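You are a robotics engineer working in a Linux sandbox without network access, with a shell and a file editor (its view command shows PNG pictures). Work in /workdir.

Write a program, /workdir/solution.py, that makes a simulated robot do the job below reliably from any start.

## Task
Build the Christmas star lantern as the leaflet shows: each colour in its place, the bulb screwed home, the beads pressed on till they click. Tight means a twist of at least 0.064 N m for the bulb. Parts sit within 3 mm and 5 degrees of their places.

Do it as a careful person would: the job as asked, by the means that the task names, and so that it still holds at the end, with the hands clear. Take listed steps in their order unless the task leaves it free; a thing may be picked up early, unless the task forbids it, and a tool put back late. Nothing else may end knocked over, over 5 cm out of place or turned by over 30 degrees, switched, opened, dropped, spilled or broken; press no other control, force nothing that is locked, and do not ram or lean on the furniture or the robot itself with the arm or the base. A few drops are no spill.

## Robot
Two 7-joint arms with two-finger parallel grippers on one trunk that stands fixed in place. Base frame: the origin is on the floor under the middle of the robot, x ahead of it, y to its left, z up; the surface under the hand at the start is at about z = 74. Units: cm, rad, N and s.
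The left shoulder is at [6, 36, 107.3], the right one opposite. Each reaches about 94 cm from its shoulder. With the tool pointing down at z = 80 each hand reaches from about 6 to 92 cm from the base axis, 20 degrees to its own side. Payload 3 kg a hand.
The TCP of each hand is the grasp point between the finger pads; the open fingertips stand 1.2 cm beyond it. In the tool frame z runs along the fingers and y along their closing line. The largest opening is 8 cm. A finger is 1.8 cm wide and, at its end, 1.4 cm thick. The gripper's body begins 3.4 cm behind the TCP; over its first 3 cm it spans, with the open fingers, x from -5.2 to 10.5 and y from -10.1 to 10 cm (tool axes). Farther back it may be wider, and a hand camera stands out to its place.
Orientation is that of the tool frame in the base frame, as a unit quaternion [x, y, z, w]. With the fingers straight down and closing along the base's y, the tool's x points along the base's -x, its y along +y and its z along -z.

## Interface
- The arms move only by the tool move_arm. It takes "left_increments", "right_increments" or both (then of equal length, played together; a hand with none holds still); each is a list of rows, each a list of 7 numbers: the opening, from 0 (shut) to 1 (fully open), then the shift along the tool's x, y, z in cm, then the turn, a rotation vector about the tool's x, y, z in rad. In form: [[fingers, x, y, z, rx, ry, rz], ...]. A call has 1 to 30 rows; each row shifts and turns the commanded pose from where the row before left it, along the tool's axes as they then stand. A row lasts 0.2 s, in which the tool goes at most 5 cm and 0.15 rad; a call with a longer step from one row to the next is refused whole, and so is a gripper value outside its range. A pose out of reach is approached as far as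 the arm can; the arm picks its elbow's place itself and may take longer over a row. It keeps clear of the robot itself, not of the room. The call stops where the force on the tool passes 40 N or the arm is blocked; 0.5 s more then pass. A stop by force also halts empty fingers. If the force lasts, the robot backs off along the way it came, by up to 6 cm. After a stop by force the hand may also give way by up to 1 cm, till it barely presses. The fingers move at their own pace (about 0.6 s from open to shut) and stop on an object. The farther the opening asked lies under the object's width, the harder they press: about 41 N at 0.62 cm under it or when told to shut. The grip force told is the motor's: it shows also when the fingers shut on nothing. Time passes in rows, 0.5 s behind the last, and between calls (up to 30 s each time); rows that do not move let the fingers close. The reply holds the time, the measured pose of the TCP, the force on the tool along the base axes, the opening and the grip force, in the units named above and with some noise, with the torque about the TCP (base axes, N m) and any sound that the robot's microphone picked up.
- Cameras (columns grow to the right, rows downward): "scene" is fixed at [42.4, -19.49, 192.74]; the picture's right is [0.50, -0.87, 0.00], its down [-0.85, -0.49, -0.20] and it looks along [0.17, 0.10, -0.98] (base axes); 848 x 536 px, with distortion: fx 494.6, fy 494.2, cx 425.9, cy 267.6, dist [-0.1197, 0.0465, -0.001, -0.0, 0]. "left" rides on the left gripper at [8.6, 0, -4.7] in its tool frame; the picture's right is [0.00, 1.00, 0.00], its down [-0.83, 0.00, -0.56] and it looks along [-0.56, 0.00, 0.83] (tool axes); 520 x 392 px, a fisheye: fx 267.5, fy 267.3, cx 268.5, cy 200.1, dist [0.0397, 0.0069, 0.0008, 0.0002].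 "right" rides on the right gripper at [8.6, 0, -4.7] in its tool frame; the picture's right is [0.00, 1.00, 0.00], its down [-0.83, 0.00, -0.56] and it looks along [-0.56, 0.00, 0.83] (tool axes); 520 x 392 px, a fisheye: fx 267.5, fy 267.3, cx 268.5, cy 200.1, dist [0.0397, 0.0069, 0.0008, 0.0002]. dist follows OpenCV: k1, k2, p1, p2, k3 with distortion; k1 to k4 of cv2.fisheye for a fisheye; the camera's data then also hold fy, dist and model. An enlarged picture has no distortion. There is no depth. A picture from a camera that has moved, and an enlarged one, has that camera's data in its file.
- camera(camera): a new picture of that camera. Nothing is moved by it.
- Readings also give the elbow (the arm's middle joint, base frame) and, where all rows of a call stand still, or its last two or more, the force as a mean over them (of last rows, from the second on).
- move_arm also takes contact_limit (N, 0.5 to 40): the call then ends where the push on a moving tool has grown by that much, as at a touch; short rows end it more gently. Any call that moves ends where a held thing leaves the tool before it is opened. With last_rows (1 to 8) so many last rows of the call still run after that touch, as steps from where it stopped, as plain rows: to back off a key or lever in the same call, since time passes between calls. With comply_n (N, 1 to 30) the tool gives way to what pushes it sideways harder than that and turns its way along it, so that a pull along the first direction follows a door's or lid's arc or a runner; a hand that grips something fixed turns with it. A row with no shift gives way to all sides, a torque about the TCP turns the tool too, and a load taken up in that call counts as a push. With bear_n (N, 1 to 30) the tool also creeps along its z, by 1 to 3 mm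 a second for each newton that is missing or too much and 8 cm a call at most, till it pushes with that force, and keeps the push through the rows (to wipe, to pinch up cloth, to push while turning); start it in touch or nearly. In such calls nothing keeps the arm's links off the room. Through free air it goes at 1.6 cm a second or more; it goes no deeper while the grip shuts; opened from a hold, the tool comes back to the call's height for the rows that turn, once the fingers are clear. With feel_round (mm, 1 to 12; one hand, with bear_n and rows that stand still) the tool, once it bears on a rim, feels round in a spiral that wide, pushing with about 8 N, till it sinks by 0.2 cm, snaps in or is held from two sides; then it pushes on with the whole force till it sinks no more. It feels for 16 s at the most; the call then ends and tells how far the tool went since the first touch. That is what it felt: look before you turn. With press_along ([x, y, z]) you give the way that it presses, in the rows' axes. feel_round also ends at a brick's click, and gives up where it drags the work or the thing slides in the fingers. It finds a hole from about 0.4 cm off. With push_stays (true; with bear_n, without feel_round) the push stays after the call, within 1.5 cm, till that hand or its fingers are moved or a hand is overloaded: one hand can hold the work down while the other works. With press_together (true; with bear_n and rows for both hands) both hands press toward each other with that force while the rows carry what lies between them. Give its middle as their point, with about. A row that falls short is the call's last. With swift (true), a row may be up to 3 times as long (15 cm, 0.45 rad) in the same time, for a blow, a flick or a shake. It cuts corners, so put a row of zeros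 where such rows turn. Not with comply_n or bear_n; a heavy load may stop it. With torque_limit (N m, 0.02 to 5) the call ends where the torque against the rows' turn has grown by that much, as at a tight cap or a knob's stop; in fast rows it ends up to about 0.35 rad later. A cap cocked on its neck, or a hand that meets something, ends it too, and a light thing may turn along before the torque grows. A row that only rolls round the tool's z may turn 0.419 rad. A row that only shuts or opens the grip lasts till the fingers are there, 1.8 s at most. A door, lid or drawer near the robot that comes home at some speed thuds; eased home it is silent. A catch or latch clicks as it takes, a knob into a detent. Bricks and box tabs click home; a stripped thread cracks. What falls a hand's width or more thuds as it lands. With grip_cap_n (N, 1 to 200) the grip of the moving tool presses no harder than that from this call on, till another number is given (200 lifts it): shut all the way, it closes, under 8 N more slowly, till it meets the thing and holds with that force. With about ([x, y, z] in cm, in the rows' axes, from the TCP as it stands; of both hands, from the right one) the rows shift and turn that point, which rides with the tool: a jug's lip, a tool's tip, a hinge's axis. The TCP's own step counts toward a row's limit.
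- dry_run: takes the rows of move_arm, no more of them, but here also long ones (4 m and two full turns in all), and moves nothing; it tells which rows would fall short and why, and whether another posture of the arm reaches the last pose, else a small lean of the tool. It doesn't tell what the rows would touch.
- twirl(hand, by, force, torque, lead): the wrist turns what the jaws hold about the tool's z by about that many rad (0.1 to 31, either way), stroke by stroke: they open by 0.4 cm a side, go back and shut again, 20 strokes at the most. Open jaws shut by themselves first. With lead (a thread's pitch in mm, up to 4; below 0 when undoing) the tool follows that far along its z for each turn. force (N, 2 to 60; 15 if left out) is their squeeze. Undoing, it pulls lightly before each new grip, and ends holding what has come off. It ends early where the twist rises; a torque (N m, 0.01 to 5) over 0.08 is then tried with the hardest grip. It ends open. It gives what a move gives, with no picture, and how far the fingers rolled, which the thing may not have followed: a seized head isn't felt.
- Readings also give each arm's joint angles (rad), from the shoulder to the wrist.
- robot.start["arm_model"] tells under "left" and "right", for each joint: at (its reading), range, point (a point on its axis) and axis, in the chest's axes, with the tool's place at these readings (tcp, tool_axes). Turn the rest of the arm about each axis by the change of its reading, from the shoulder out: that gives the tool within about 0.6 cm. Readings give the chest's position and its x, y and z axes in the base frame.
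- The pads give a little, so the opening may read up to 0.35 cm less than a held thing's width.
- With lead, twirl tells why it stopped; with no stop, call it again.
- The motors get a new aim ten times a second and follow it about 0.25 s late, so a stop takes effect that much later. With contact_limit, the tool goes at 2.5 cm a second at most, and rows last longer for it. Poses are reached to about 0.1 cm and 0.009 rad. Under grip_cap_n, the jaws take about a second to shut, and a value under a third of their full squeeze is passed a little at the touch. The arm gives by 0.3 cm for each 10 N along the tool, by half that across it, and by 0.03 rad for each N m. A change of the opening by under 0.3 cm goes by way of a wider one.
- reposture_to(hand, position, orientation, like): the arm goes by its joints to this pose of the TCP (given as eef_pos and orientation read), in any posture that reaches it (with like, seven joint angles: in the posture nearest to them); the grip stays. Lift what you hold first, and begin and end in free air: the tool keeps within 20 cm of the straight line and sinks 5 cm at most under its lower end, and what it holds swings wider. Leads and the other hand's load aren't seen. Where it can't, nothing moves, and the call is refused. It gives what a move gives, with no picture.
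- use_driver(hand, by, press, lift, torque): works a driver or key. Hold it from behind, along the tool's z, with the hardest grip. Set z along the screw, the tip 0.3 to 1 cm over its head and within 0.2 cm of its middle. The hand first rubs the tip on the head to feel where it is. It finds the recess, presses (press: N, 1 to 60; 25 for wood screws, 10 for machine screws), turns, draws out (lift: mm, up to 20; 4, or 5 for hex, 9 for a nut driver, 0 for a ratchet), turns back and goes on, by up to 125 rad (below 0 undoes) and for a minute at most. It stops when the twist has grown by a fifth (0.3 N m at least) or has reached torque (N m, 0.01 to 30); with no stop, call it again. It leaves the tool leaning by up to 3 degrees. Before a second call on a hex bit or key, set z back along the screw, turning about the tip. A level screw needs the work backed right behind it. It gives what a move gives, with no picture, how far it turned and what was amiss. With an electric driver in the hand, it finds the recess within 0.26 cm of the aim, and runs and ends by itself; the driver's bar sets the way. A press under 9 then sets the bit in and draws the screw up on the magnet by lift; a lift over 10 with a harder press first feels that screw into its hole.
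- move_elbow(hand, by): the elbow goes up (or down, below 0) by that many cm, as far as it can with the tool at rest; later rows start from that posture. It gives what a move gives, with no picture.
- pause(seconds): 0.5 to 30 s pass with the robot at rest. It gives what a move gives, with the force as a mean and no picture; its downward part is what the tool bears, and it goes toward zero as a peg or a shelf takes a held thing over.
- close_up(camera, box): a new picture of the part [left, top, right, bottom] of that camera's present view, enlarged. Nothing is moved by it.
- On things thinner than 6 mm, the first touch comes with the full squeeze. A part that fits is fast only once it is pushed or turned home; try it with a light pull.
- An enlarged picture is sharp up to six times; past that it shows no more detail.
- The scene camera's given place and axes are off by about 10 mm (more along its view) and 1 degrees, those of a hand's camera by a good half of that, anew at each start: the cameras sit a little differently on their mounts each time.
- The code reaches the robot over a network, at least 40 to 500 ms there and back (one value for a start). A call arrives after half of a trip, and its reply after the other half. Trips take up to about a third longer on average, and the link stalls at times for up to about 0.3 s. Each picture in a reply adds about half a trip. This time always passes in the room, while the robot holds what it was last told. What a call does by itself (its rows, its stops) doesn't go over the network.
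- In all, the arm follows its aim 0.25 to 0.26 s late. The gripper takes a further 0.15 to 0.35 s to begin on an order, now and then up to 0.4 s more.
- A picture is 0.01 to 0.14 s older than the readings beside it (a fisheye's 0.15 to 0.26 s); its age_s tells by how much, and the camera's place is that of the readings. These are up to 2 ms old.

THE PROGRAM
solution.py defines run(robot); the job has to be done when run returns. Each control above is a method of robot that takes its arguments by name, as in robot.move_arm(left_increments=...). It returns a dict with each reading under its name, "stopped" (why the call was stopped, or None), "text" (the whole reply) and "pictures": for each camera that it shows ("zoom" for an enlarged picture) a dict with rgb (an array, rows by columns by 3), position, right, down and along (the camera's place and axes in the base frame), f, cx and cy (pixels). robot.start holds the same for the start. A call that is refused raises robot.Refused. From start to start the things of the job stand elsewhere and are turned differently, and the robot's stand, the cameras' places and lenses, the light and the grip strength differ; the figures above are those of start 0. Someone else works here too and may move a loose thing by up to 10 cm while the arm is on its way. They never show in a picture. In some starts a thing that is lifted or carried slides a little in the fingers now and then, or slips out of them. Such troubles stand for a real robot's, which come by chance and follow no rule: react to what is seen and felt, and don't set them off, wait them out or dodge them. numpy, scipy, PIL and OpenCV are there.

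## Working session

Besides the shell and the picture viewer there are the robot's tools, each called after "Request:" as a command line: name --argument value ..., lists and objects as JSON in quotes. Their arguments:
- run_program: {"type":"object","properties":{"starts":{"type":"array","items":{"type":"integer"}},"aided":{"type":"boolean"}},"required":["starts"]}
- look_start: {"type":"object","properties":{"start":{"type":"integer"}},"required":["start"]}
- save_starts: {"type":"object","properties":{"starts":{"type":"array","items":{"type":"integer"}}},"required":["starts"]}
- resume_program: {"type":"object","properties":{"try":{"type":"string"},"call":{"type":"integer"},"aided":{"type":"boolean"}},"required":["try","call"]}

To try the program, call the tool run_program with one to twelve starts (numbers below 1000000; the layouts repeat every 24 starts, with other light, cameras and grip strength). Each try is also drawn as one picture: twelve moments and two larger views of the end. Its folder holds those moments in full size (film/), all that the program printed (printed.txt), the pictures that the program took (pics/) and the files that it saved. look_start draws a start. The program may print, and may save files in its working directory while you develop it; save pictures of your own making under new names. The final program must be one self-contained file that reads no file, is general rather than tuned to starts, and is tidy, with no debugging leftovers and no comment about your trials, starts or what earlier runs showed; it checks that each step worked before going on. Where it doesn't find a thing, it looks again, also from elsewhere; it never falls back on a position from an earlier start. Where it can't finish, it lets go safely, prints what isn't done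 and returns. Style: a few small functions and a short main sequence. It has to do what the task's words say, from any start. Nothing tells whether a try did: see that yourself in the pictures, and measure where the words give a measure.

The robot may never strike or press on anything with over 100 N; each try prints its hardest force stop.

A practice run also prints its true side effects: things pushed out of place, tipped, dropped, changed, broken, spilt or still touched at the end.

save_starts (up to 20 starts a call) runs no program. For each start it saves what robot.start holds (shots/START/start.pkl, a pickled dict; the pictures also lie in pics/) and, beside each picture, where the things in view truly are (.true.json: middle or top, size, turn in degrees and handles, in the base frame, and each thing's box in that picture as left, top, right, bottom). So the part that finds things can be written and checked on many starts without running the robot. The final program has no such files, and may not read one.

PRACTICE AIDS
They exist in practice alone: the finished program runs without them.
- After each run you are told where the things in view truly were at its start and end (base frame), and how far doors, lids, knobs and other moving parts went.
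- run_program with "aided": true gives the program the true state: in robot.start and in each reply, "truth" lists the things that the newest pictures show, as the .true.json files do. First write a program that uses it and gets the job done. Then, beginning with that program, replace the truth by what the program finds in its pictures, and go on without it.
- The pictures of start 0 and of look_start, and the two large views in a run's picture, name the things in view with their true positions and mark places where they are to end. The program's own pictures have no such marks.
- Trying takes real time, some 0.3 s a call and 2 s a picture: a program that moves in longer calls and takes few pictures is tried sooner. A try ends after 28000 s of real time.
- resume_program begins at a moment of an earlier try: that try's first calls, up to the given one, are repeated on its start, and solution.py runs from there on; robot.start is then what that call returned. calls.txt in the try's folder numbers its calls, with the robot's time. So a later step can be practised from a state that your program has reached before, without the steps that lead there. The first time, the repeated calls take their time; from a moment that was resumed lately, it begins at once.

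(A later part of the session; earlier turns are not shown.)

```bash
cd /workdir && cp solution.py /tmp/final_026.py && sed -n 1,480p solution.py
```

```text
"""Builds the star lantern: reflector, bulb, star points, fan panes, dome, hoop, beads.

Parts are spotted by colour in the hand cameras' wide pictures and then measured by fitting
edge models to close-ups.  The right hand does the building; a part that it cannot take from
straight above is first brought to a free place near it.  Lengths are in cm, angles in rad.
"""
import re
from copy import copy
from dataclasses import dataclass

import cv2
import numpy as np
from numpy.linalg import inv, norm
from scipy.ndimage import gaussian_filter1d, maximum_filter
from scipy.optimize import least_squares
from scipy.spatial import ConvexHull
from scipy.spatial.transform import Rotation

PI = np.pi
FIFTH = 2 * PI / 5
UP = np.array([0., 0., 1.])


class Trouble(Exception):
    """A step did not work out."""


# ---------------------------------------------------------------- poses

def pose(place=(0, 0, 0), yaw=0., axes=None):
    T = np.eye(4)
    T[:3, :3] = Rotation.from_rotvec(yaw * UP).as_matrix() if axes is None else axes
    T[:3, 3] = place
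    return T


def twist(step):
    """The pose made of a shift and a rotation vector."""
    return pose(step[:3], axes=Rotation.from_rotvec(step[3:]).as_matrix())


def untwist(T):
    return np.r_[T[:3, 3], Rotation.from_matrix(T[:3, :3]).as_rotvec()]


def apply(T, points):
    return np.asarray(points, float) @ T[:3, :3].T + T[:3, 3]


def raised(T, by):
    return pose(by * UP) @ T


def heading(T):
    return np.arctan2(T[1, 0] - T[0, 1], T[0, 0] + T[1, 1])


def tilt(T):
    return np.arccos(np.clip(T[2, 2], -1, 1))


def foot_heading(T):
    """Which way the foot of a toppled thing points."""
    return np.arctan2(-T[1, 2], -T[0, 2])


def wrap(angle, period=2 * PI):
    return (angle + period / 2) % period - period / 2


def polar(radius, angle, z=0.):
    radius, angle, z = np.broadcast_arrays(radius, angle, z)
    return np.stack([radius * np.cos(angle), radius * np.sin(angle), z], -1)


def circle(radius, z, centre=(0, 0), count=32):
    return polar(radius, np.arange(count) * 2 * PI / count, z) + [centre[0], centre[1], 0]


def box(xs, ys, zs):
    return np.array([[x, y, z] for x in xs for y in ys for z in zs], float)


# ---------------------------------------------------------------- shapes

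def samples(start, end, spacing, wire=0.):
    """Rows of point, direction and wire radius along a line."""
    length = norm(end - start)
    count = max(1, int(length / spacing))
    return [[*(start + t * (end - start)), *((end - start) / length), wire]
            for t in (np.arange(count) + .5) / count]


class Shape:
    """What a camera sees of a thing: sharp edges, rounded bodies, and solids that hide edges."""

    def __init__(self, spacing=.25):
        self.spacing, self.edges, self.bodies, self.solids = spacing, [], [], []

    def line(self, points, closed=False, wire=0.):
        points = np.array(points, float)
        for a, b in zip(points, np.roll(points, -1, 0) if closed else points[1:]):
            self.edges += samples(a, b, self.spacing, wire)
        return self

    def ring(self, radius, z, centre=(0, 0), count=32):
        return self.line(circle(radius, z, centre, count), closed=True)

    def solid(self, corners):
        self.solids.append(np.unique(ConvexHull(corners).equations.round(5), axis=0))
        return self

    def hollow(self, inner, outer, height):
        for k in range(24):
            self.solid([polar(r, (k + e) * PI / 12, z)
                        for r in (inner + .05, outer) for e in (0, 1) for z in (0, height)])
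        return self

    def lathe(self, profile, centre=(0, 0), count=32):
        self.bodies.append(np.concatenate([circle(r, z, centre, count) for r, z in profile]))
        return self.solid(np.concatenate([circle(r, z, centre, 12) for r, z in profile]))

    def knob(self, foot, top):
        return self.lathe([(.64, foot), (.64, top - .345), (.305, top)]).ring(.305, top, count=12)


FLOOR, RIB_TOP, RIM_TOP, SOCKET_TOP, PIN_TOP, PIN_RING = .62, 1.45, 2.21, 2.27, 4.15, 11.31
HOOP_TOP = .87
FIFTHS = np.arange(5) * FIFTH


def pane_shape(wires, foot, spokes):
    top = np.c_[wires, np.full(len(wires), 1.225)]
    foot = np.c_[foot, np.zeros(len(foot))]
    shape = Shape().line(top, closed=True, wire=.05).line(foot, closed=True)
    for corner in top[spokes]:
        shape.line([corner, corner + (1 - .7 / norm(corner[:2])) * (1.5 * UP - corner)], wire=.04)
    return shape.solid(np.r_[top, foot, [1.45 * UP]]).knob(1.4, 3.)


def point_shape():
    return pane_shape([(3.744, 0), (-1.605, 2.594), (-1.605, -2.594)],
                      [(3.87, 0), (-1.668, 2.708), (-1.668, -2.708)], [0, 1, 2])


def fan_shape():
    def sector(apex, radius, half):
        return np.r_[[[apex, 0]], polar(radius, np.linspace(-half, half, 7))[:, :2] - [7.756, 0]]
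    return pane_shape(sector(-2.172, 10.371, .582), sector(-2.248, 10.41, .589), [0, 1, 3, 5, 7])


def dome_shape():
    foot, eaves, crown = polar(4.91, FIFTHS), polar(4.91, FIFTHS, 2.836), polar(1.06, FIFTHS, 6.)
    shape = Shape().line(foot, closed=True).line(eaves, closed=True, wire=.05)
    for low, high in zip(eaves, crown):
        shape.line([low, high], wire=.05)
    return shape.solid(np.r_[foot, eaves * [.99, .99, 1], crown - .05 * UP]).knob(6., 7.61)


def hoop_shape():
    shape = Shape(.8).ring(9.38, HOOP_TOP, count=96).ring(12.22, HOOP_TOP, count=96)
    for k in range(30):
        size, radius, z = (.88, 10.81, HOOP_TOP + .02) if k % 6 else (.335, PIN_RING, HOOP_TOP)
        shape.ring(size, z, polar(radius, k * PI / 15), 12)
    return shape.hollow(9.38, 12.22, HOOP_TOP)


def bulb_shape():
    glass = [(.93, 1.22), (1.375, 2.06), (1.375, 3.17), (.93, 3.8), (.31, 4.03)]
    return Shape(.2).lathe(glass).lathe([(.6, .1), (.6, 1.22)])


def bead_shape():
    shape = Shape(.12).lathe([(.81, 0), (.81, 1.05)]).ring(.81, 1.05).ring(.705, 1.36)
    return shape.lathe([(.705, 1.05), (.705, 1.36), (.31, 1.66)]).ring(.81, 0).ring(.41, 0, count=16)


def reflector_shape():
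    shape = Shape().ring(2.6, 1.29, count=48).ring(2.4, 1.29, count=48).ring(1.278, .283)
    return shape.ring(2.6, 0, count=48).hollow(2.4, 2.6, 1.29).hollow(1.28, 2.6, .28)


def frame_shape():
    shape = Shape(.6).ring(10.5, RIM_TOP, count=96).ring(12.22, RIM_TOP, count=96)
    shape.hollow(10.5, 12.22, RIM_TOP).lathe([(1.18, FLOOR), (1.18, SOCKET_TOP)])
    shape.ring(1.18, SOCKET_TOP, count=16).ring(.71, SOCKET_TOP, count=12)
    for angle in FIFTHS:
        pin = [(.297, RIM_TOP), (.297, PIN_TOP - .15), (.18, PIN_TOP)]
        shape.lathe(pin, polar(PIN_RING, angle), 16)
        tip, left, right = polar(10.52, angle), polar(5.2, angle + PI / 5), polar(5.2, angle - PI / 5)
        for a, b in ((tip, left), (right, tip), (right, left)):
            along = (b - a) / norm(b - a)
            side = .14 * np.cross(UP, along)
            section = [side + FLOOR * UP, side + 1.3 * UP, RIB_TOP * UP, 1.3 * UP - side, FLOOR * UP - side]
            shape.solid([end + corner for end in (a, b) for corner in section])
            for corner in section:
                shape.line([a + .7 * along + corner, b - .7 * along + corner])
    return shape


def loop_shape():
    side = np.array([(12.3, 1.43, 1.15), (13.85, 1.43, 1.15), (14.57, 1.1, 1.15), (14.9, .4, 1.15)])
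    return Shape(.15).line(np.r_[side, side[::-1] * [1, -1, 1]], wire=.3)


@dataclass(eq=False)
class Kind:
    """A sort of thing: its size, how it is held, and how it is spotted."""
    name: str
    shape: Shape
    radius: float
    height: float
    period: float       # the turn after which it looks the same; 0 for a round thing
    width: float        # between the fingers
    hold: float         # height of the TCP over its foot
    colour: str         # it fills the ring 'core' with this colour and leaves the ring 'halo' free
    core: tuple
    halo: tuple
    level: float        # height of what shows that colour
    least: float        # the lowest score that counts as a sighting
    waist: float = 0.   # where along its axis it is held once it has toppled; 0 if it does not topple
    lying: float = 0.   # its tilt then

    def middle(self, T):
        return apply(T, self.waist * UP)


def fan_kind(colour):
    return Kind(colour + ' fan pane', fan_shape(), 5.9, 3., 2 * PI, 1.28, 2.9, colour, (0, 2.1), (6.5, 7.5), 1.2, .75)


FRAME = Kind('frame', frame_shape(), 12.3, PIN_TOP, FIFTH, 0, 0, 'red', (10.7, 12), (13.5, 14.5), 2., .55)
HOOP = Kind('hoop', hoop_shape(), 12.3, HOOP_TOP, FIFTH, 2.84, 1.45, 'gold', (9.7, 11.9), (13, 14), .8, .6)
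DOME = Kind('dome', dome_shape(), 5., 7.6, FIFTH, 1.28, 7.45, 'pale', (0, 3.9), (7, 8), 3., .55)
FANS = GREEN, BLUE, YELLOW = fan_kind('green'), fan_kind('blue'), fan_kind('yellow')
POINT = Kind('star point', point_shape(), 3.9, 3., 2 * PI, 1.28, 2.9, 'red', (0, 1.9), (4.5, 5.2), 1.2, .6)
REFLECTOR = Kind('reflector', reflector_shape(), 2.6, 1.3, 0, 5.2, 1.85, 'grey', (1.5, 2.5), (3.6, 4.4), 1., .6)
BULB = Kind('bulb', bulb_shape(), 1.4, 4., 0, 2.76, 2.9, 'white', (0, 1.45), (2.8, 3.4), 2.7, .55, 2.6, 1.26)
BEAD = Kind('bead', bead_shape(), .8, 1.7, 0, 1.6, 1.6, 'white', (0, .8), (1.7, 2.3), 1.2, .45, 1.05, PI / 2)
KINDS = [FRAME, HOOP, DOME, GREEN, BLUE, YELLOW, POINT, REFLECTOR, BULB, BEAD]
LOOP = loop_shape()


# ---------------------------------------------------------------- fitting shapes to pictures

def stated_pose(picture):
    axes = Rotation.from_matrix(np.array([picture[key] for key in ('right', 'down', 'along')]).T)
    return pose(picture['position'], axes=axes.as_matrix())


class View:
    """One picture of a hand camera; 'mount' corrects the camera's stated pose."""

    def __init__(self, picture, mount, fingers=()):
        self.stated = stated_pose(picture)
        self.T = self.stated @ mount
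        self.picture, self.rgb, self.fingers = picture, picture['rgb'], list(fingers)
        lab = cv2.cvtColor(self.rgb.astype(np.float32) / 255, cv2.COLOR_RGB2Lab)
        lab = cv2.GaussianBlur(lab * np.float32([1, 1.5, 1.5]), (0, 0), .8)
        self.slopes = cv2.Sobel(lab, -1, 1, 0) / 8, cv2.Sobel(lab, -1, 0, 1) / 8

    def project(self, points):
        return pixels(self.picture, apply(inv(self.T), points))

    def shows(self, points, margin=4):
        spots = self.project(points)
        ahead = (points - self.T[:3, 3]) @ self.T[:3, 2] > 1
        return ahead & (spots >= margin).all(-1) & (spots < np.array(self.rgb.shape[1::-1]) - margin).all(-1)


def pixels(picture, points):
    """Where points given in the camera's own frame fall in its picture."""
    flat = points[..., :2] / np.maximum(points[..., 2:], 1e-3)
    if picture.get('model') == 'fisheye':
        off = norm(flat, axis=-1, keepdims=True) + 1e-9
        angle = np.arctan(off)
        flat = flat / off * angle * np.polyval([*picture['dist'][3::-1], 1], angle ** 2)
    return flat * [picture['f'], picture.get('fy', picture['f'])] + [picture['cx'], picture['cy']]


def hidden(points, eye, things):
    """Which points lie behind a solid of one of the things (pairs of shape and pose)."""
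    behind = np.zeros(len(points), bool)
    for shape, T in things:
        local, origin = apply(inv(T), points), apply(inv(T), eye)
        for planes in shape.solids:
            near = local @ planes[:, :3].T + planes[:, 3] + .04
            far = planes[:, :3] @ origin + planes[:, 3] + .04
            cut = near / (near - far + 1e-12)
            enters, leaves = np.where(near > far, cut, 0).max(1), np.where(near > far, 1, cut).min(1)
            behind |= enters.clip(0) < leaves.clip(None, 1)
    return behind


def outline(shape, T, view, others=()):
    """The samples of the shape's edges that the view shows, in the base frame."""
    rows = list(shape.edges)
    for body in shape.bodies:
        hull = cv2.convexHull(view.project(apply(T, body)).astype(np.float32), returnPoints=False)[:, 0]
        for a, b in zip(body[hull], body[np.roll(hull, 1)]):
            rows += samples(a, b, min(shape.spacing, .25))
    rows = np.array(rows)
    rows = np.c_[apply(T, rows[:, :3]), rows[:, 3:6] @ T[:3, :3].T, rows[:, 6]]
    rows = rows[view.shows(rows[:, :3])]
    return rows[~hidden(rows[:, :3], view.T[:3, 3], [(shape, T), *view.fingers, *others])]


def edge_strength(view, rows, span):
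    """Normals of the samples in the picture, and how strong an edge lies at each step along them."""
    spots = view.project(rows[:, :3])
    along = view.project(rows[:, :3] + .01 * rows[:, 3:6]) - spots
    along /= norm(along, axis=1, keepdims=True) + 1e-12
    across = along[:, ::-1] * [-1, 1]
    wire = rows[:, 6] * view.picture['f'] / norm(rows[:, :3] - view.T[:3, 3], axis=1)
    strength = 1.
    for side in (wire, -wire):
        steps = np.arange(-span, span + 1.) + side[:, None]
        grid = spots[:, None] + steps[..., None] * across[:, None]
        taps = [(grid + k * along[:, None]).astype(np.float32) for k in (-1.5, 0, 1.5)]
        dx, dy = (sum(cv2.remap(slope, tap, None, cv2.INTER_LINEAR) for tap in taps) / 3 for slope in view.slopes)
        power = [((dx * way[:, None, :1] + dy * way[:, None, 1:]) ** 2).sum(2) for way in (across, along)]
        strength = strength * np.maximum(power[0] - 3 * power[1], 0) ** .25
    return across, strength


def edge_peaks(strength, count):
    """Offsets and weights of the strongest edges near each sample."""
    before, at, after = strength[:, :-2], strength[:, 1:-1], strength[:, 2:]
    height = np.where((at > before) & (at >= after), at, 0)
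    best = np.argsort(-height, axis=1)[:, :count]
    fine = (.5 * (before - after) / np.minimum(before - 2 * at + after, -1e-6)).clip(-.5, .5)
    offset = best - (at.shape[1] - 1) / 2 + np.take_along_axis(fine, best, 1)
    height = np.take_along_axis(height, best, 1)
    return offset, height ** 2 / (height ** 2 + 1) * np.sqrt(height / (height[:, :1] + 1e-6))


def pull_to_edges(effect, peaks, step, so_far, spread, blurs):
    """Refines a small motion, whose 'effect' on the samples is linear, till they lie on edges."""
    offset, weight = peaks
    for blur in blurs:
        near = weight * np.exp(-.5 * ((offset - (effect @ step)[:, None]) / blur) ** 2)
        total = near.sum(1)
        target, trust = (near * offset).sum(1) / (total + 1e-9), .25 * total / (total + .15) / blur ** 2
        step = np.linalg.solve((effect.T * trust) @ effect + np.diag(spread ** -2.),
                               effect.T @ (trust * target) - so_far / spread ** 2)
    match = weight * np.exp(-.5 * ((offset - (effect @ step)[:, None]) / 1.2) ** 2)
    return match.max(1).mean(), step


def search_edges(effect, strength, spread, blur):
    """A few promising small motions out of many within the spread."""
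    span = strength.shape[1] // 2
    reward = gaussian_filter1d(strength / (strength + 2), blur, axis=1)
    reward[:, [0, -1]] = 0
    tries = np.random.default_rng(0).normal(size=(2000, 6)) * spread
    index = np.rint(tries @ effect.T + span).astype(int).clip(0, 2 * span)
    return tries[np.argsort(-reward[np.arange(len(effect)), index].sum(1))[:5]]


def picture_shifts(view, points, pivot):
    """How the points move in the picture with each of the six small motions about the pivot."""
    moved = [view.project(apply(pivot @ twist(1e-3 * motion) @ inv(pivot), points)) for motion in np.eye(6)]
    return (np.array(moved) - view.project(points)) / 1e-3


def fit(shape, guess, views, spread, others=(), pivot=None, rounds=3):
    """The pose near the guess at which the shape's edges match the pictures, and how well (0 to 1).

    'spread' tells how far the guess may be off, as shifts and turns in the pivot's frame.
    """
    pivot = pose(guess[:3, 3]) if pivot is None else pivot
    spread, moved, T, score = np.maximum(spread, 1e-5), np.zeros(6), guess, 0.
    for turn in range(rounds):
        seen = [(view, outline(shape, T, view, others)) for view in views]
        seen = [(view, rows[::1 + len(rows) // (900 if turn else 300)]) for view, rows in seen if len(rows) >= 15]
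        if not seen:
            return T, 0.
        shifts = np.concatenate([picture_shifts(view, rows[:, :3], pivot) for view, rows in seen], axis=1)
        reach = np.sqrt(((shifts * spread[:, None, None]) ** 2).sum(0).mean())
        span = 7 if turn else int(np.clip(3 * reach, 6, 90))
        across, strength = map(np.concatenate, zip(*(edge_strength(view, rows, span) for view, rows in seen)))
        effect, peaks = (shifts * across).sum(2).T, edge_peaks(strength, 4 + span // 8)
        blur = max(2., span / 10)
        starts = [np.zeros(6), *(() if turn else search_edges(effect, strength, spread, blur))]
        score, step = max((pull_to_edges(effect, peaks, start, moved, spread, np.geomspace(blur, 1, 10))
                           for start in starts), key=lambda result: result[0])
        moved += step
        T = pivot @ twist(moved) @ inv(pivot) @ guess
    return T, score


def best(fits, count=1):
    return sorted(fits, key=lambda result: -result[1])[:count]


def fit_near_or_far(shape, guess, view, spread, others=(), pivot=None):
    """A fit close to the guess, unless one farther off is clearly better."""
    near, far = (fit(shape, guess, [view], spread * scale, others, pivot, 4) for scale in (.3, 2.))
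    return far if far[1] > near[1] + .08 else near


def sliding(shift, turn=0.):
    """The spread of a thing that stands on something level."""
    return np.array([shift, shift, .02, 0, 0, turn])


def fit_any_turn(kind, place, view):
    """Fits an upright thing of which only the rough place is known."""
    count = max(1, int(kind.period * kind.radius / 1.2))
    spread = sliding(.5, .5 * kind.period / count)
    tries = [fit(kind.shape, pose(place, k * kind.period / count), [view], spread, rounds=1) for k in range(count)]
    return best(fit(kind.shape, T, [view], spread / 3) for T, _ in best(tries, 6))[0]


def without(view, things):
    """The view with the edges of known things wiped out."""
    view, free = copy(view), np.ones(view.rgb.shape[:2], np.uint8)
    for shape, T in things:
        rows = outline(shape, T, view, things)
        half = rows[:, 3:6] * .7 * shape.spacing
        ends = view.project(np.stack([rows[:, :3] - half, rows[:, :3] + half], 1))
        cv2.polylines(free, list(np.rint(ends).astype(np.int32)), False, 0, 4)
    view.slopes = [slope * free[..., None] for slope in view.slopes]
    return view


def edge_maps(view, reach):
    """For eight directions, how strong an edge runs that way within reach of each pixel."""
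    maps, (dx, dy) = [], view.slopes
    for x, y, _ in polar(1, np.arange(8) * PI / 8).astype(np.float32):
        strength = np.sqrt(np.maximum(((dy * x - dx * y) ** 2 - 3 * (dx * x + dy * y) ** 2).sum(2), 0))
        maps.append(cv2.GaussianBlur(maximum_filter(strength / (strength + 2), reach), (0, 0), reach / 3))
    return np.array(maps)


def slide_to_edges(shape, T, view, maps, shifts):
    """The pose, out of the given shifts of T, whose outline lies best on the edges."""
    rows = outline(shape, T, view)
    if len(rows) < 15:
        return T, 0.
    rows = rows[::1 + len(rows) // 50]
    x, y = (view.project(rows[:, :3] + .01 * rows[:, 3:6]) - view.project(rows[:, :3])).T
    points = apply(inv(view.T), rows[:, :3]) + (shifts @ view.T[:3, :3])[:, None]
    u, v = np.rint(pixels(view.picture, points)).astype(int).transpose(2, 0, 1)
    ways = np.rint(np.arctan2(y, x) * 8 / PI).astype(int) % 8
    scores = maps[ways, v.clip(0, maps.shape[1] - 1), u.clip(0, maps.shape[2] - 1)].mean(1)
    return pose(shifts[scores.argmax()]) @ T, scores.max()


def tumbled(kind, count):
    """Random ways in which a thing may have come to rest over the origin."""
    random = np.random.default_rng(0)
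    for _ in range(count):
        if kind.waist:
            lean = [0, kind.lying * np.clip(random.uniform(-.3, 2.), 0, 1)]
            T = twist([0, 0, max(kind.width / 2, kind.waist * np.cos(lean[1])), *lean, 0]) @ pose(-kind.waist * UP)
        else:
            T = twist([0, 0, 0, *random.normal(0, 1 / (3 + .3 * kind.radius), 2), 0])
        yield pose(max(0, random.uniform(-1.5, 3)) * UP, random.uniform(0, 2 * PI)) @ T


def rolled(kind, T):
    """A thing that may topple, stood up and laid down every way round about its centre."""
    centre, half = apply(T, kind.height / 2 * UP), pose(-kind.height / 2 * UP)
    lying = [pose(centre, k * PI / 8) @ twist([0, 0, 0, 0, kind.lying, 0]) @ half for k in range(16)]
    return [pose(centre) @ half, *lying] if kind.waist else []


def intrusion(points, things, margin=0.):
    """How deep the points lie in the solids of the things, or in a margin round them."""
    return sum((margin - (apply(inv(T), points) @ planes[:, :3].T + planes[:, 3]).max(1)).clip(0).sum()
               for shape, T in things for planes in shape.solids)


def fit_any_way(kind, places, views, others):
    """Fits a thing that may be tipped or toppled, over one of the places, and is none of the others."""
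    def rated(T, spread, pivot=None):
        T, score = fit(kind.shape, T, views, spread, others, pivot)
        shown, whole = (sum(len(outline(kind.shape, T, view, things)) for view in views) for things in (others, ()))
        belly = kind.middle(T) + circle(.35, -.25, count=8) * kind.width * bool(kind.waist)
```

```bash
cd /workdir && sed -n 480,960p solution.py
```

```text
        belly = kind.middle(T) + circle(.35, -.25, count=8) * kind.width * bool(kind.waist)
        possible = belly[0, 2] > centre[2] - .4 and not (kind.waist and intrusion(belly, others))
        return T, score * shown / (whole + 1) * possible

    centre, fits, views = places.mean(0), [], [without(view, others) for view in views]
    spread = np.array([.25, .25, .8, *[1 / (6 + kind.radius)] * 3])
    for view in views:
        maps = edge_maps(view, int(.4 * view.picture['f'] / norm(view.T[:3, 3] - centre)) | 1)
        tries = (slide_to_edges(kind.shape, pose(centre) @ T, view, maps, places - centre) for T in tumbled(kind, 400))
        for T, _ in best(tries, 16):
            middle = apply(T, kind.height / 2 * UP)
            pivot = pose(middle, axes=Rotation.align_vectors([middle - view.T[:3, 3]], [UP])[0].as_matrix())
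            fits.append(rated(fit(kind.shape, T, [view], spread, pivot=pivot, rounds=2)[0], spread / 2, pivot))
    found = best(rated(T, spread[[0, 0, 0, 3, 3, 3]] / 2) for T, _ in best(fits, 8))[0]
    return best([found, *(rated(T, np.array([.3, .3, .15, .02, .02, .1])) for T in rolled(kind, found[0]))])[0]


# ---------------------------------------------------------------- spotting things on the table

CELL = .2
GRID = np.stack(np.meshgrid(np.arange(28, 116, CELL), np.arange(-105, 60, CELL), indexing='ij'), -1)


def cell(places):
    index = np.rint((np.asarray(places)[..., :2] - GRID[0, 0]) / CELL).astype(int)
    return tuple(np.moveaxis(index.clip(0, np.array(GRID.shape[:2]) - 1), -1, 0))


def around(place, radius):
    row, column = cell(place)
    return cv2.circle(np.zeros(GRID.shape[:2], np.uint8), (int(column), int(row)), int(radius / CELL), 1, -1) > 0


def disc(radius, inner=-1.):
    steps = np.arange(-int(radius / CELL), int(radius / CELL) + 1) * CELL
    off = np.hypot(*np.meshgrid(steps, steps))
    return ((off <= radius) & (off >= inner)).astype(np.uint8)


def morph(mask, operation, radius):
    return cv2.morphologyEx(mask.astype(np.uint8), operation, disc(radius)) > 0


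def ring_mean(mask, ring):
    kernel = disc(ring[1], ring[0]).astype(np.float32)
    return cv2.filter2D(mask.astype(np.float32), -1, kernel / kernel.sum(), borderType=cv2.BORDER_CONSTANT)


def distance_to(mask):
    return cv2.distanceTransform((~mask).astype(np.uint8), cv2.DIST_L2, 5).clip(0, 1e4) * CELL


def hull_of_largest(mask):
    count, labels, stats, _ = cv2.connectedComponentsWithStats(mask.astype(np.uint8))
    if count < 2:
        return mask
    part = (labels == 1 + stats[1:, cv2.CC_STAT_AREA].argmax()).astype(np.uint8)
    return cv2.fillConvexPoly(part, cv2.convexHull(cv2.findNonZero(part)), 1) > 0


def sort_colours(light, red, blue):
    """Masks of the colours, from log brightness and log colour ratios measured against the wood's."""
    colours = dict(red=(red > .17) & (red > -.9 * blue), green=(red < -.2) & (blue < .05),
                   blue=(blue - red > .5) & (blue > .2), yellow=(blue < -.3) & (np.abs(red - .03) < .12))
    colours = {name: morph(mask, cv2.MORPH_CLOSE, .8) for name, mask in colours.items()}
    neutral = (np.abs(red + .06) < .15) & (blue > -.1) & (blue < .33)
    white, steel = neutral & (light > .33), neutral & (blue - red > .09)
    grey = morph(white | ((blue - red > .09) & (red > -.25) & (blue - red < .6)), cv2.MORPH_CLOSE, .4)
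    return dict(colours, white=white, grey=grey, pale=white | (steel & (light > .1)),
                gold=((blue < -.12) & (np.abs(red) < .2)) | (light > .3),
                any=(np.hypot(red, blue) > .13) | (light > .33) | steel)


class TopView:
    """A wide picture laid out on the grid, with its colours sorted."""

    def __init__(self, view, level, wood):
        self.eye, self.level = view.T[:3, 3], level
        points = np.dstack([GRID, np.full(GRID.shape[:2], level + 1.2)])
        spots = view.project(points).astype(np.float32)
        rays = (points - self.eye) / norm(points - self.eye, axis=-1, keepdims=True)
        self.slant = np.arccos(-rays[..., 2])
        coarse = points[::4, ::4]
        covered = hidden(coarse.reshape(-1, 3), self.eye, view.fingers).reshape(coarse.shape[:2])
        covered = cv2.resize(covered.astype(np.float32), GRID.shape[1::-1]) > .1
        self.seen = view.shows(points) & ~covered & (self.slant < 1.1) & (rays @ view.T[:3, 2] > .58)
        rgb = cv2.remap(cv2.GaussianBlur(view.rgb.astype(np.float32), (0, 0), .7), spots, None, cv2.INTER_LINEAR)
        rgb = cv2.GaussianBlur(np.log(rgb + 8), (0, 0), .7)
        tones = np.dstack([rgb.mean(2), rgb[..., 0] - rgb[..., 1], rgb[..., 2] - rgb[..., 1]])
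        tones -= np.median(tones[self.seen & wood if (self.seen & wood).sum() > 500 else self.seen], axis=0)
        plain = self.seen & (norm(tones[..., 1:], axis=2) < .09) & (np.abs(tones[..., 0]) < .4)
        weight = cv2.GaussianBlur(plain.astype(np.float32), (0, 0), 20) + .01
        tones -= cv2.GaussianBlur(tones * plain[..., None], (0, 0), 20) / weight[..., None]
        self.colours = {name: mask & self.seen for name, mask in sort_colours(*tones.transpose(2, 0, 1)).items()}
        self.bare = plain & ~self.colours['any']

    def spot(self, kind, allowed):
        """Places, with scores, where a thing of that kind seems to stand; and where one would show."""
        mask, seen = self.colours[kind.colour], ring_mean(self.seen, kind.core)
        shown = (seen > (.75 if kind.radius > 10 else .95)) & (self.slant < 1.)
        halo = self.colours['any'] if kind.colour in ('white', 'grey') else mask
        score = ring_mean(mask, kind.core) / (seen + 1e-3) - ring_mean(halo, kind.halo)
        score = cv2.GaussianBlur(score * shown * allowed, (0, 0), 1.)
        peaks = (score == maximum_filter(score, int(2 * kind.core[1] / CELL) + 5)) & (score > kind.least / 2)
        height = self.eye[2] - self.level
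        places = self.eye[:2] + (GRID[peaks] - self.eye[:2]) * (height - kind.level) / (height - 1.2)
        return sorted(zip(places, score[peaks]), key=lambda found: -found[1]), shown


def footprint(kind, place):
    if kind is HOOP:
        return around(place, 13.2) & ~around(place, 8.5)
    return around(place, kind.core[1] + 1.3)


class Table:
    """What the wide pictures have shown of the table and of the things on it."""

    def __init__(self):
        self.level = 74.
        self.wood, self.paper, self.leaflet, self.clutter, self.lantern = np.zeros((5, *GRID.shape[:2]), bool)
        self.top = around((65, -20), 30)
        self.slant = np.full(GRID.shape[:2], 2.)
        self.sightings = {kind: [] for kind in KINDS}

    def note(self, views):
        tops = [TopView(view, self.level, self.top & ~self.leaflet) for view in views]
        for top in tops:
            self.wood |= morph(top.bare, cv2.MORPH_OPEN, 1.)
            self.paper |= morph(top.colours['white'], cv2.MORPH_OPEN, .6)
        self.top = hull_of_largest(morph(morph(self.wood, cv2.MORPH_CLOSE, .4), cv2.MORPH_OPEN, 1.6))
        sheet = hull_of_largest(self.paper & ~self.wood & np.maximum.accumulate(self.top))
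        if sheet.any() and np.ptp(GRID[sheet], axis=0).max() > 25:
            self.leaflet = sheet
        for top in tops:
            self.note_things(top)

    def note_things(self, top):
        fresh = top.seen & (top.slant < np.maximum(self.slant + .1, .7))
        self.slant[fresh], self.clutter[fresh] = top.slant[fresh], top.colours['any'][fresh]
        allowed = self.top & (distance_to(self.leaflet) > 1.5)
        for kind in KINDS:
            found, shown = top.spot(kind, allowed)
            judged = fresh & morph(shown, cv2.MORPH_ERODE, .8)
            new = [sighting for sighting in found if judged[cell(sighting[0])]]
            old = [sighting for sighting in self.sightings[kind] if not judged[cell(sighting[0])]]
            self.sightings[kind] = []
            for place, score in new + old:
                if allowed[cell(place)]:
                    self.sightings[kind].append((place, score))
                    if score > kind.least:
                        allowed &= ~footprint(kind, place)
            allowed &= ~self.lantern

    def under(self, point):
        return np.array([point[0], point[1], self.level])

    def occupied(self):
        return morph(self.clutter, cv2.MORPH_OPEN, .4)

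    def places(self, kind, doubtful=False):
        """Where things of that kind were seen, the likeliest first."""
        return [self.under(place) for place, score in best(self.sightings[kind], None)
                if score > kind.least or doubtful and kind not in FANS]

    def strike(self, kind, place):
        self.sightings[kind] = [found for found in self.sightings[kind] if norm(found[0] - place[:2]) > kind.radius + .7]


# ---------------------------------------------------------------- the hands

DOWN = np.diag([-1., 1., -1., 1.])
BODY = np.r_[box((-3.2, 3.2), np.linspace(-10, 10, 11), [-3.4]), box((-5.2, 5.5, 8, 10.5), (-2.5, 0, 2.5), [-3.4])]
FULL_GRIP = 200


def tool_pose(place, yaw, lean=0., toward=0.):
    """Fingers down; a lean swings their tips toward the given heading."""
    return twist([*place, *polar(lean, toward - PI / 2)]) @ pose(yaw=yaw) @ DOWN


def finger_corners(width):
    half = np.r_[box((-.9, .9), (width / 2, width / 2 + 1.4), [1.2]), box((-1.2, 1.2), (width / 2, width / 2 + 3.3), [-3.4])]
    return half, half * [1, -1, 1]


def finger_surface(width):
    half = box((-.9, 0, .9), width / 2 + np.array([0, .7, 1.4]), (1.2, .3, -.6))
    return np.r_[half, half * [1, -1, 1]]


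class Hand:
    """An arm with its gripper and its camera."""

    def __init__(self, robot, side):
        self.robot, self.side, self.sign = robot, side, 1 if side == 'left' else -1
        self.shoulder = np.array([6, 36 * self.sign, 107.3])
        self.mount, self.opening, self.clicked = np.eye(4), 8., False
        self.kind, self.held = None, None   # what the fingers hold, and its pose in the tool frame
        self.read(robot.start)
        self.aim, self.camera = self.T, inv(self.T) @ stated_pose(robot.start['pictures'][side])

    def read(self, reply):
        place, turn, self.width = (reply[f'{self.side}_{key}'] for key in ('eef_pos', 'orientation', 'gripper_width'))
        self.reply, self.T = reply, pose(place, axes=Rotation.from_quat(turn).as_matrix())
        self.wound = np.abs(reply[self.side + '_joint angles'][:3:2]).max() > 1.3     # the shoulder has twisted round
        self.clicked |= bool(re.search('heard:.*(snap|click)', reply.get('text', '')))
        return reply

    def bearing(self, place):
        """Distance and heading of a place from the shoulder."""
        x, y = place[:2] - self.shoulder[:2]
        return np.hypot(x, y), np.arctan2(y, x)

    def stance(self, T):
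        """Place, lean and yaw of a tool pose, the yaw unwrapped round the middle of the wrist's range."""
        yaw, middle = heading(T @ DOWN), self.bearing(T[:3, 3])[1] - self.sign * PI / 4
        return np.r_[untwist(T @ DOWN @ pose(yaw=-yaw))[:5], middle + wrap(yaw - middle)]

    def slack(self, T):
        """How much farther the arm could stretch in that pose."""
        outward = polar(1, self.bearing(T[:3, 3])[1])
        outward -= (outward @ T[:3, 2]) * T[:3, 2]
        return 71.9 - norm(T[:3, 3] - 20.7 * T[:3, 2] - 8.8 * outward / norm(outward) - self.shoulder)

    def strain(self, T):
        """How awkward a pose is: near 0 with the camera toward the shoulder, huge past the arm's limits."""
        turn = -self.sign * (self.stance(T)[5] - self.bearing(T[:3, 3])[1])
        return .05 * (turn - .3) ** 2 + 200 * max(0, turn - 3.1, -1.55 - turn) ** 2 + 3 * max(0, 1.5 - self.slack(T)) ** 2

    def between(self, start, end, step):
        """Tool poses a row apart that lead from one pose to the other."""
        a, b = self.stance(start), self.stance(end)
        count = max(1, norm(b[:3] - a[:3]) / step, (norm(b[3:5] - a[3:5]) + abs(b[5] - a[5])) / .14)
        return [twist([*s[:5], 0]) @ pose(yaw=s[5]) @ DOWN for s in np.linspace(a, b, int(np.ceil(count)) + 1)[1:]]

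    def play(self, steps, **options):
        """Sends rows to the arm; returns why it stopped, if it did."""
        rows = [[self.opening / 8, *map(float, step)] for step in steps]
        for first in range(0, len(rows), 30):
            reply = self.robot.move_arm(**{self.side + '_increments': rows[first:first + 30]}, **options)
            if self.read(reply)['stopped']:
                self.aim = self.T
                return reply['stopped']

    def steps(self, targets, step):
        steps = []
        for target in targets:
            for T in self.between(self.aim, target, step):
                steps.append(untwist(inv(self.aim) @ T))
                self.aim = T
        return steps

    def miss(self):
        return norm(self.T[:3, 3] - self.aim[:3, 3])

    def move(self, *targets, step=4., rest=2):
        for _ in range(3):
            stopped = self.play(self.steps(targets, step) + [np.zeros(6)] * rest)
            if self.miss() > .35:
                self.read(self.robot.pause(seconds=.6))
            if stopped or self.miss() <= .35:
                break
            self.aim, targets = self.T, targets[-1:]
        if stopped or norm(self.T[:3, 3] - targets[-1][:3, 3]) > 1.:
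            raise Trouble(f'the {self.side} arm did not get there: {stopped or "out of reach"}')

    def unwind(self, T):
        """Goes to a pose in free air in the posture that the arm had at the start."""
        turn = Rotation.from_matrix(T[:3, :3]).as_quat()
        self.read(self.robot.reposture_to(hand=self.side, position=T[:3, 3].tolist(), orientation=turn.tolist(),
                                          like=list(self.robot.start[self.side + '_joint angles'])))
        self.aim = self.T

    def feel(self, *targets, force=5., step=.15):
        """Goes slowly through the poses; tells whether it met something on the way."""
        return bool(self.play(self.steps(targets, step) + [np.zeros(6)], contact_limit=force))

    def settle(self, target, points):
        """Corrects the aim till the points that ride with the tool stand where they would at the target."""
        for _ in range(3):
            off = apply(target, points) - apply(self.T, points)
            if norm(off[:, :2], axis=1).max() < .06:
                break
            self.move(pose(.7 * off.mean(0)) @ self.aim, rest=1)

    def search(self, force, width):
        """Bears down and feels round for the way in."""
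        self.play([np.zeros(6)] * 2, bear_n=force, feel_round=width)
        self.aim = self.T

    def grip(self, opening, force=FULL_GRIP):
        self.opening = float(np.clip(opening, 0, 8))
        self.play([np.zeros(6)], grip_cap_n=force)

    def holds(self):
        return self.kind is not None and abs(self.width - self.kind.width) < .5

    def load(self):
        """The pose of the held thing."""
        return self.T @ self.held

    def let_go(self, rise=4.5):
        self.kind = None
        if self.opening == 0:
            self.grip(self.width + 1.)
        self.move(raised(self.aim, rise))

    def twirl(self, force):
        """Turns the bulb between the fingers; tells whether its twist rose."""
        self.read(self.robot.twirl(hand=self.side, by=25, force=force, torque=.075, lead=3.))
        self.aim, self.opening = self.T, self.width
        return bool(self.reply['stopped'])

    def view(self, picture):
        self.T = stated_pose(picture) @ inv(self.camera)
        shape = Shape().solid(box((-3, 3), (-11, 11), (-3.2, -9)))
        for corners in finger_corners(self.width):
            shape.solid(corners + .12 * np.sign(corners - corners.mean(0)))
        return View(picture, self.mount, [(shape, self.T)])

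    def look(self):
        return self.view(self.robot.camera(camera=self.side)['pictures'][self.side])

    def close_up(self, points):
        """An enlarged picture that takes in the points."""
        lens = self.robot.start['pictures'][self.side]
        spots, size = pixels(lens, apply(inv(self.T @ self.camera @ self.mount), points)), np.array(lens['rgb'].shape[1::-1])
        span = np.clip(np.ptp(spots, axis=0).max(), 90, 340)
        corner = ((spots.min(0) + spots.max(0) - span) / 2).clip(0, size - span)
        reply = self.robot.close_up(camera=self.side, box=[int(n) for n in (*corner, *(corner + span))])
        return self.view(reply['pictures']['zoom'])

    def lookout(self, place, z, back, turn=0.):
        """An upright pose at height z with the place well in view, turned round it from the shoulder's side."""
        distance, yaw = self.bearing(place)
        return tool_pose(polar(-max(back, distance - 73), yaw + turn, z) + place * [1, 1, 0], yaw + turn)


# ---------------------------------------------------------------- looking and getting about

SURVEY = [('right', 48, -30), ('right', 64, -35), ('right', 48, -62), ('left', 48, 0), ('left', 66, 14), ('left', 48, 27)]
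SECOND_SURVEY = [('right', 40, -12), ('right', 62, -14), ('right', 62, -60), ('right', 42, -75),
                 ('left', 62, 0), ('left', 64, 34), ('left', 40, 18)]
PARKING = {'left': (36, 50), 'right': (44, -56)}
HIGH, DOME_TOP, CLUTTER_TOP, LEAFLET_TOP = 34., 8.3, 4.3, 29.
MOUNT_SPREAD = np.array([.6, .6, 1., .012, .012, .012])
SURE_FIT, GOOD_FIT, FAIR_FIT, FAINT_FIT = .64, .55, .45, .35
NEARBY, AROUND, WHOLE_FRAME = 2., 7., 13.5      # radii of searches


def cylinder(place, radius, height):
    return np.r_[circle(radius, 0, count=12), circle(radius, height, count=12)] + place


def tally(kind, parts):
    return sum(kind is part for part, _ in parts)


def fit_mounts(sights):
    """The frame's pose and the cameras' mounts that agree best with fits (hand, view, pose) of the frame."""
    marks = np.r_[circle(PIN_RING, RIM_TOP, count=10), circle(5, 1, count=5), circle(PIN_RING, PIN_TOP, count=5)]

    def misfit(x):
        mounts = {'left': twist(x[4:10]), 'right': twist(x[10:])}
        offsets = [pixels(view.picture, apply(inv(view.stated @ mounts[hand.side]) @ pose(x[:3], x[3]), marks))
                   - view.project(apply(T, marks)) for hand, view, T in sights]
        return np.r_[np.ravel(offsets), .3 * x[4:] / np.tile(MOUNT_SPREAD, 2)]

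    first = sights[0][2]
    best = least_squares(misfit, np.r_[first[:3, 3], heading(first), np.zeros(12)], x_scale='jac')
    if np.sqrt(np.mean(best.fun ** 2)) > .7:
        raise Trouble('the views of the frame disagree')
    return pose(best.x[:3], best.x[3]), twist(best.x[4:10]), twist(best.x[10:])


def turn_to_loop(frame, views):
    """The frame's pose, turned by fifths so that its x axis points at the hanging loop."""
    def match(T, view):
        rows = outline(LOOP, T, view, [(FRAME.shape, frame)])
        strength = edge_strength(view, rows, 2)[1].max(1) if len(rows) > 15 else np.zeros(1)
        return np.mean(strength / (strength + 3))

    scores = [np.mean([match(frame @ pose(yaw=turn), view) for view in views]) for turn in FIFTHS]
    if max(scores) < sorted(scores)[-2] + .12:
        raise Trouble('the loop of the frame was not made out')
    return frame @ pose(yaw=FIFTHS[np.argmax(scores)])


class Bench:
    """The robot at its table: it knows where things are and gets the hands about among them."""

    def __init__(self, robot):
        self.robot, self.table = robot, Table()
        self.left, self.right = Hand(robot, 'left'), Hand(robot, 'right')
        self.frame, self.surveys, self.hunts = None, 0, 0
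        self.built = [(FRAME, pose())]      # kinds, with their seats in the frame
        self.leads = []                     # places and radii where the part being worked on may have come to rest

    def lantern(self):
        """Shapes and poses of what is built so far."""
        return [(kind.shape, self.frame @ seat) for kind, seat in self.built]

    def landmark(self):
        """The kind and seat of what shows best where the lantern stands."""
        return [(kind, seat) for kind, seat in self.built if kind in (FRAME, HOOP)][-1]

    def domes(self):
        if tally(DOME, self.built):
            return [self.frame[:2, 3]]
        return [place[:2] for place in self.table.places(DOME)]

    def obstacles(self, spare=None):
        """Pairs of a map of signed distances and a height; clutter counts only if a region is spared."""
        masks = [(self.table.leaflet, LEAFLET_TOP), *((around(place, 1.), DOME_TOP) for place in self.domes())]
        if spare is not None:
            masks.append((self.table.occupied() & self.table.top & ~spare, CLUTTER_TOP))
        return [(distance_to(mask) - distance_to(~mask), self.table.level + top) for mask, top in masks if mask.any()]

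    @staticmethod
    def room(points, obstacles):
        return min([field[cell(points[points[:, 2] < top])].min(initial=99.) for field, top in obstacles], default=99.)

    def cost(self, hand, T, opening, obstacles):
        """How bad a tool pose is: awkward for the arm, close to an obstacle or in the table."""
        points = apply(T, np.concatenate([BODY, *finger_corners(opening)]))
        tight = sum(max(0, 2.5 - self.room(points, [obstacle])) ** 2 for obstacle in obstacles)
        return hand.strain(T) + tight + 10 * max(0, self.table.level - points[:, 2].min())

    def route(self, hand, start, end, load):
        """Waypoints between two poses that keep the hand, and the points of its load, off the leaflet."""
        leaflet, points = self.obstacles()[:int(self.table.leaflet.any())], np.r_[BODY, load]
        need = min(3., *(self.room(apply(T, points), leaflet) for T in (start, end))) - .3

        def shortfall(way):
            path = [T for a, b in zip(way, way[1:]) for T in hand.between(a, b, 2.)]
            return max(0, need - min(self.room(apply(T, points), leaflet) for T in path))

        def drawn_back(T, x):
            return pose((min(0, x - T[0, 3]), 0, 0)) @ T

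        ways = [[start, end]] + [[start, drawn_back(start, x), drawn_back(end, x), end] for x in range(80, 45, -5)]
        return min(ways, key=shortfall)

    def travel(self, hand, goal):
        """Up, across and down to a pose, as low as the things on the way allow."""
        kind, load = hand.kind, np.concatenate(finger_corners(hand.opening))
        if kind:
            load = np.r_[load, apply(hand.held, circle(kind.radius, 0))]
        way = self.route(hand, hand.aim, goal, load)
        swept = np.concatenate([apply(T, load)[:, :2] for a, b in zip(way, way[1:]) for T in hand.between(a, b, 2.)])
        near_dome = kind is not DOME and any(norm(swept - place, axis=1).min() < 8 for place in self.domes())
        floor = self.table.level + 1. + (DOME_TOP if near_dome or not kind else CLUTTER_TOP)
        way = [raised(T, max(0, floor - apply(T, load)[:, 2].min())) for T in way]
        hand.move(*way, goal, step=3. if kind else 4.5)

    def park(self, hand):
        """Takes a hand out of the way, and there unwinds its arm if need be."""
        place, wound = self.table.under(PARKING[hand.side]) + HIGH * UP, hand.wound
        goal = tool_pose(place, hand.bearing(place)[1])
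        try:
            if norm(hand.aim[:3, 3] - place) > 1:
                self.travel(hand, goal)
        except Trouble:
            if not hand.wound or hand.T[2, 3] < self.table.level + HIGH / 2:
                raise
        if wound or hand.wound:
            hand.unwind(goal)

    def use(self, hand):
        """Parks the other hand, so that this one has the table to itself."""
        self.park(self.left if hand is self.right else self.right)
        if hand.wound:
            self.park(hand)
        return hand

    def survey(self):
        """Looks over the whole table, each time from other places than the time before."""
        views = []
        for side, x, y in (SURVEY, SECOND_SURVEY)[self.surveys % 2]:
            hand = self.use(getattr(self, side))
```

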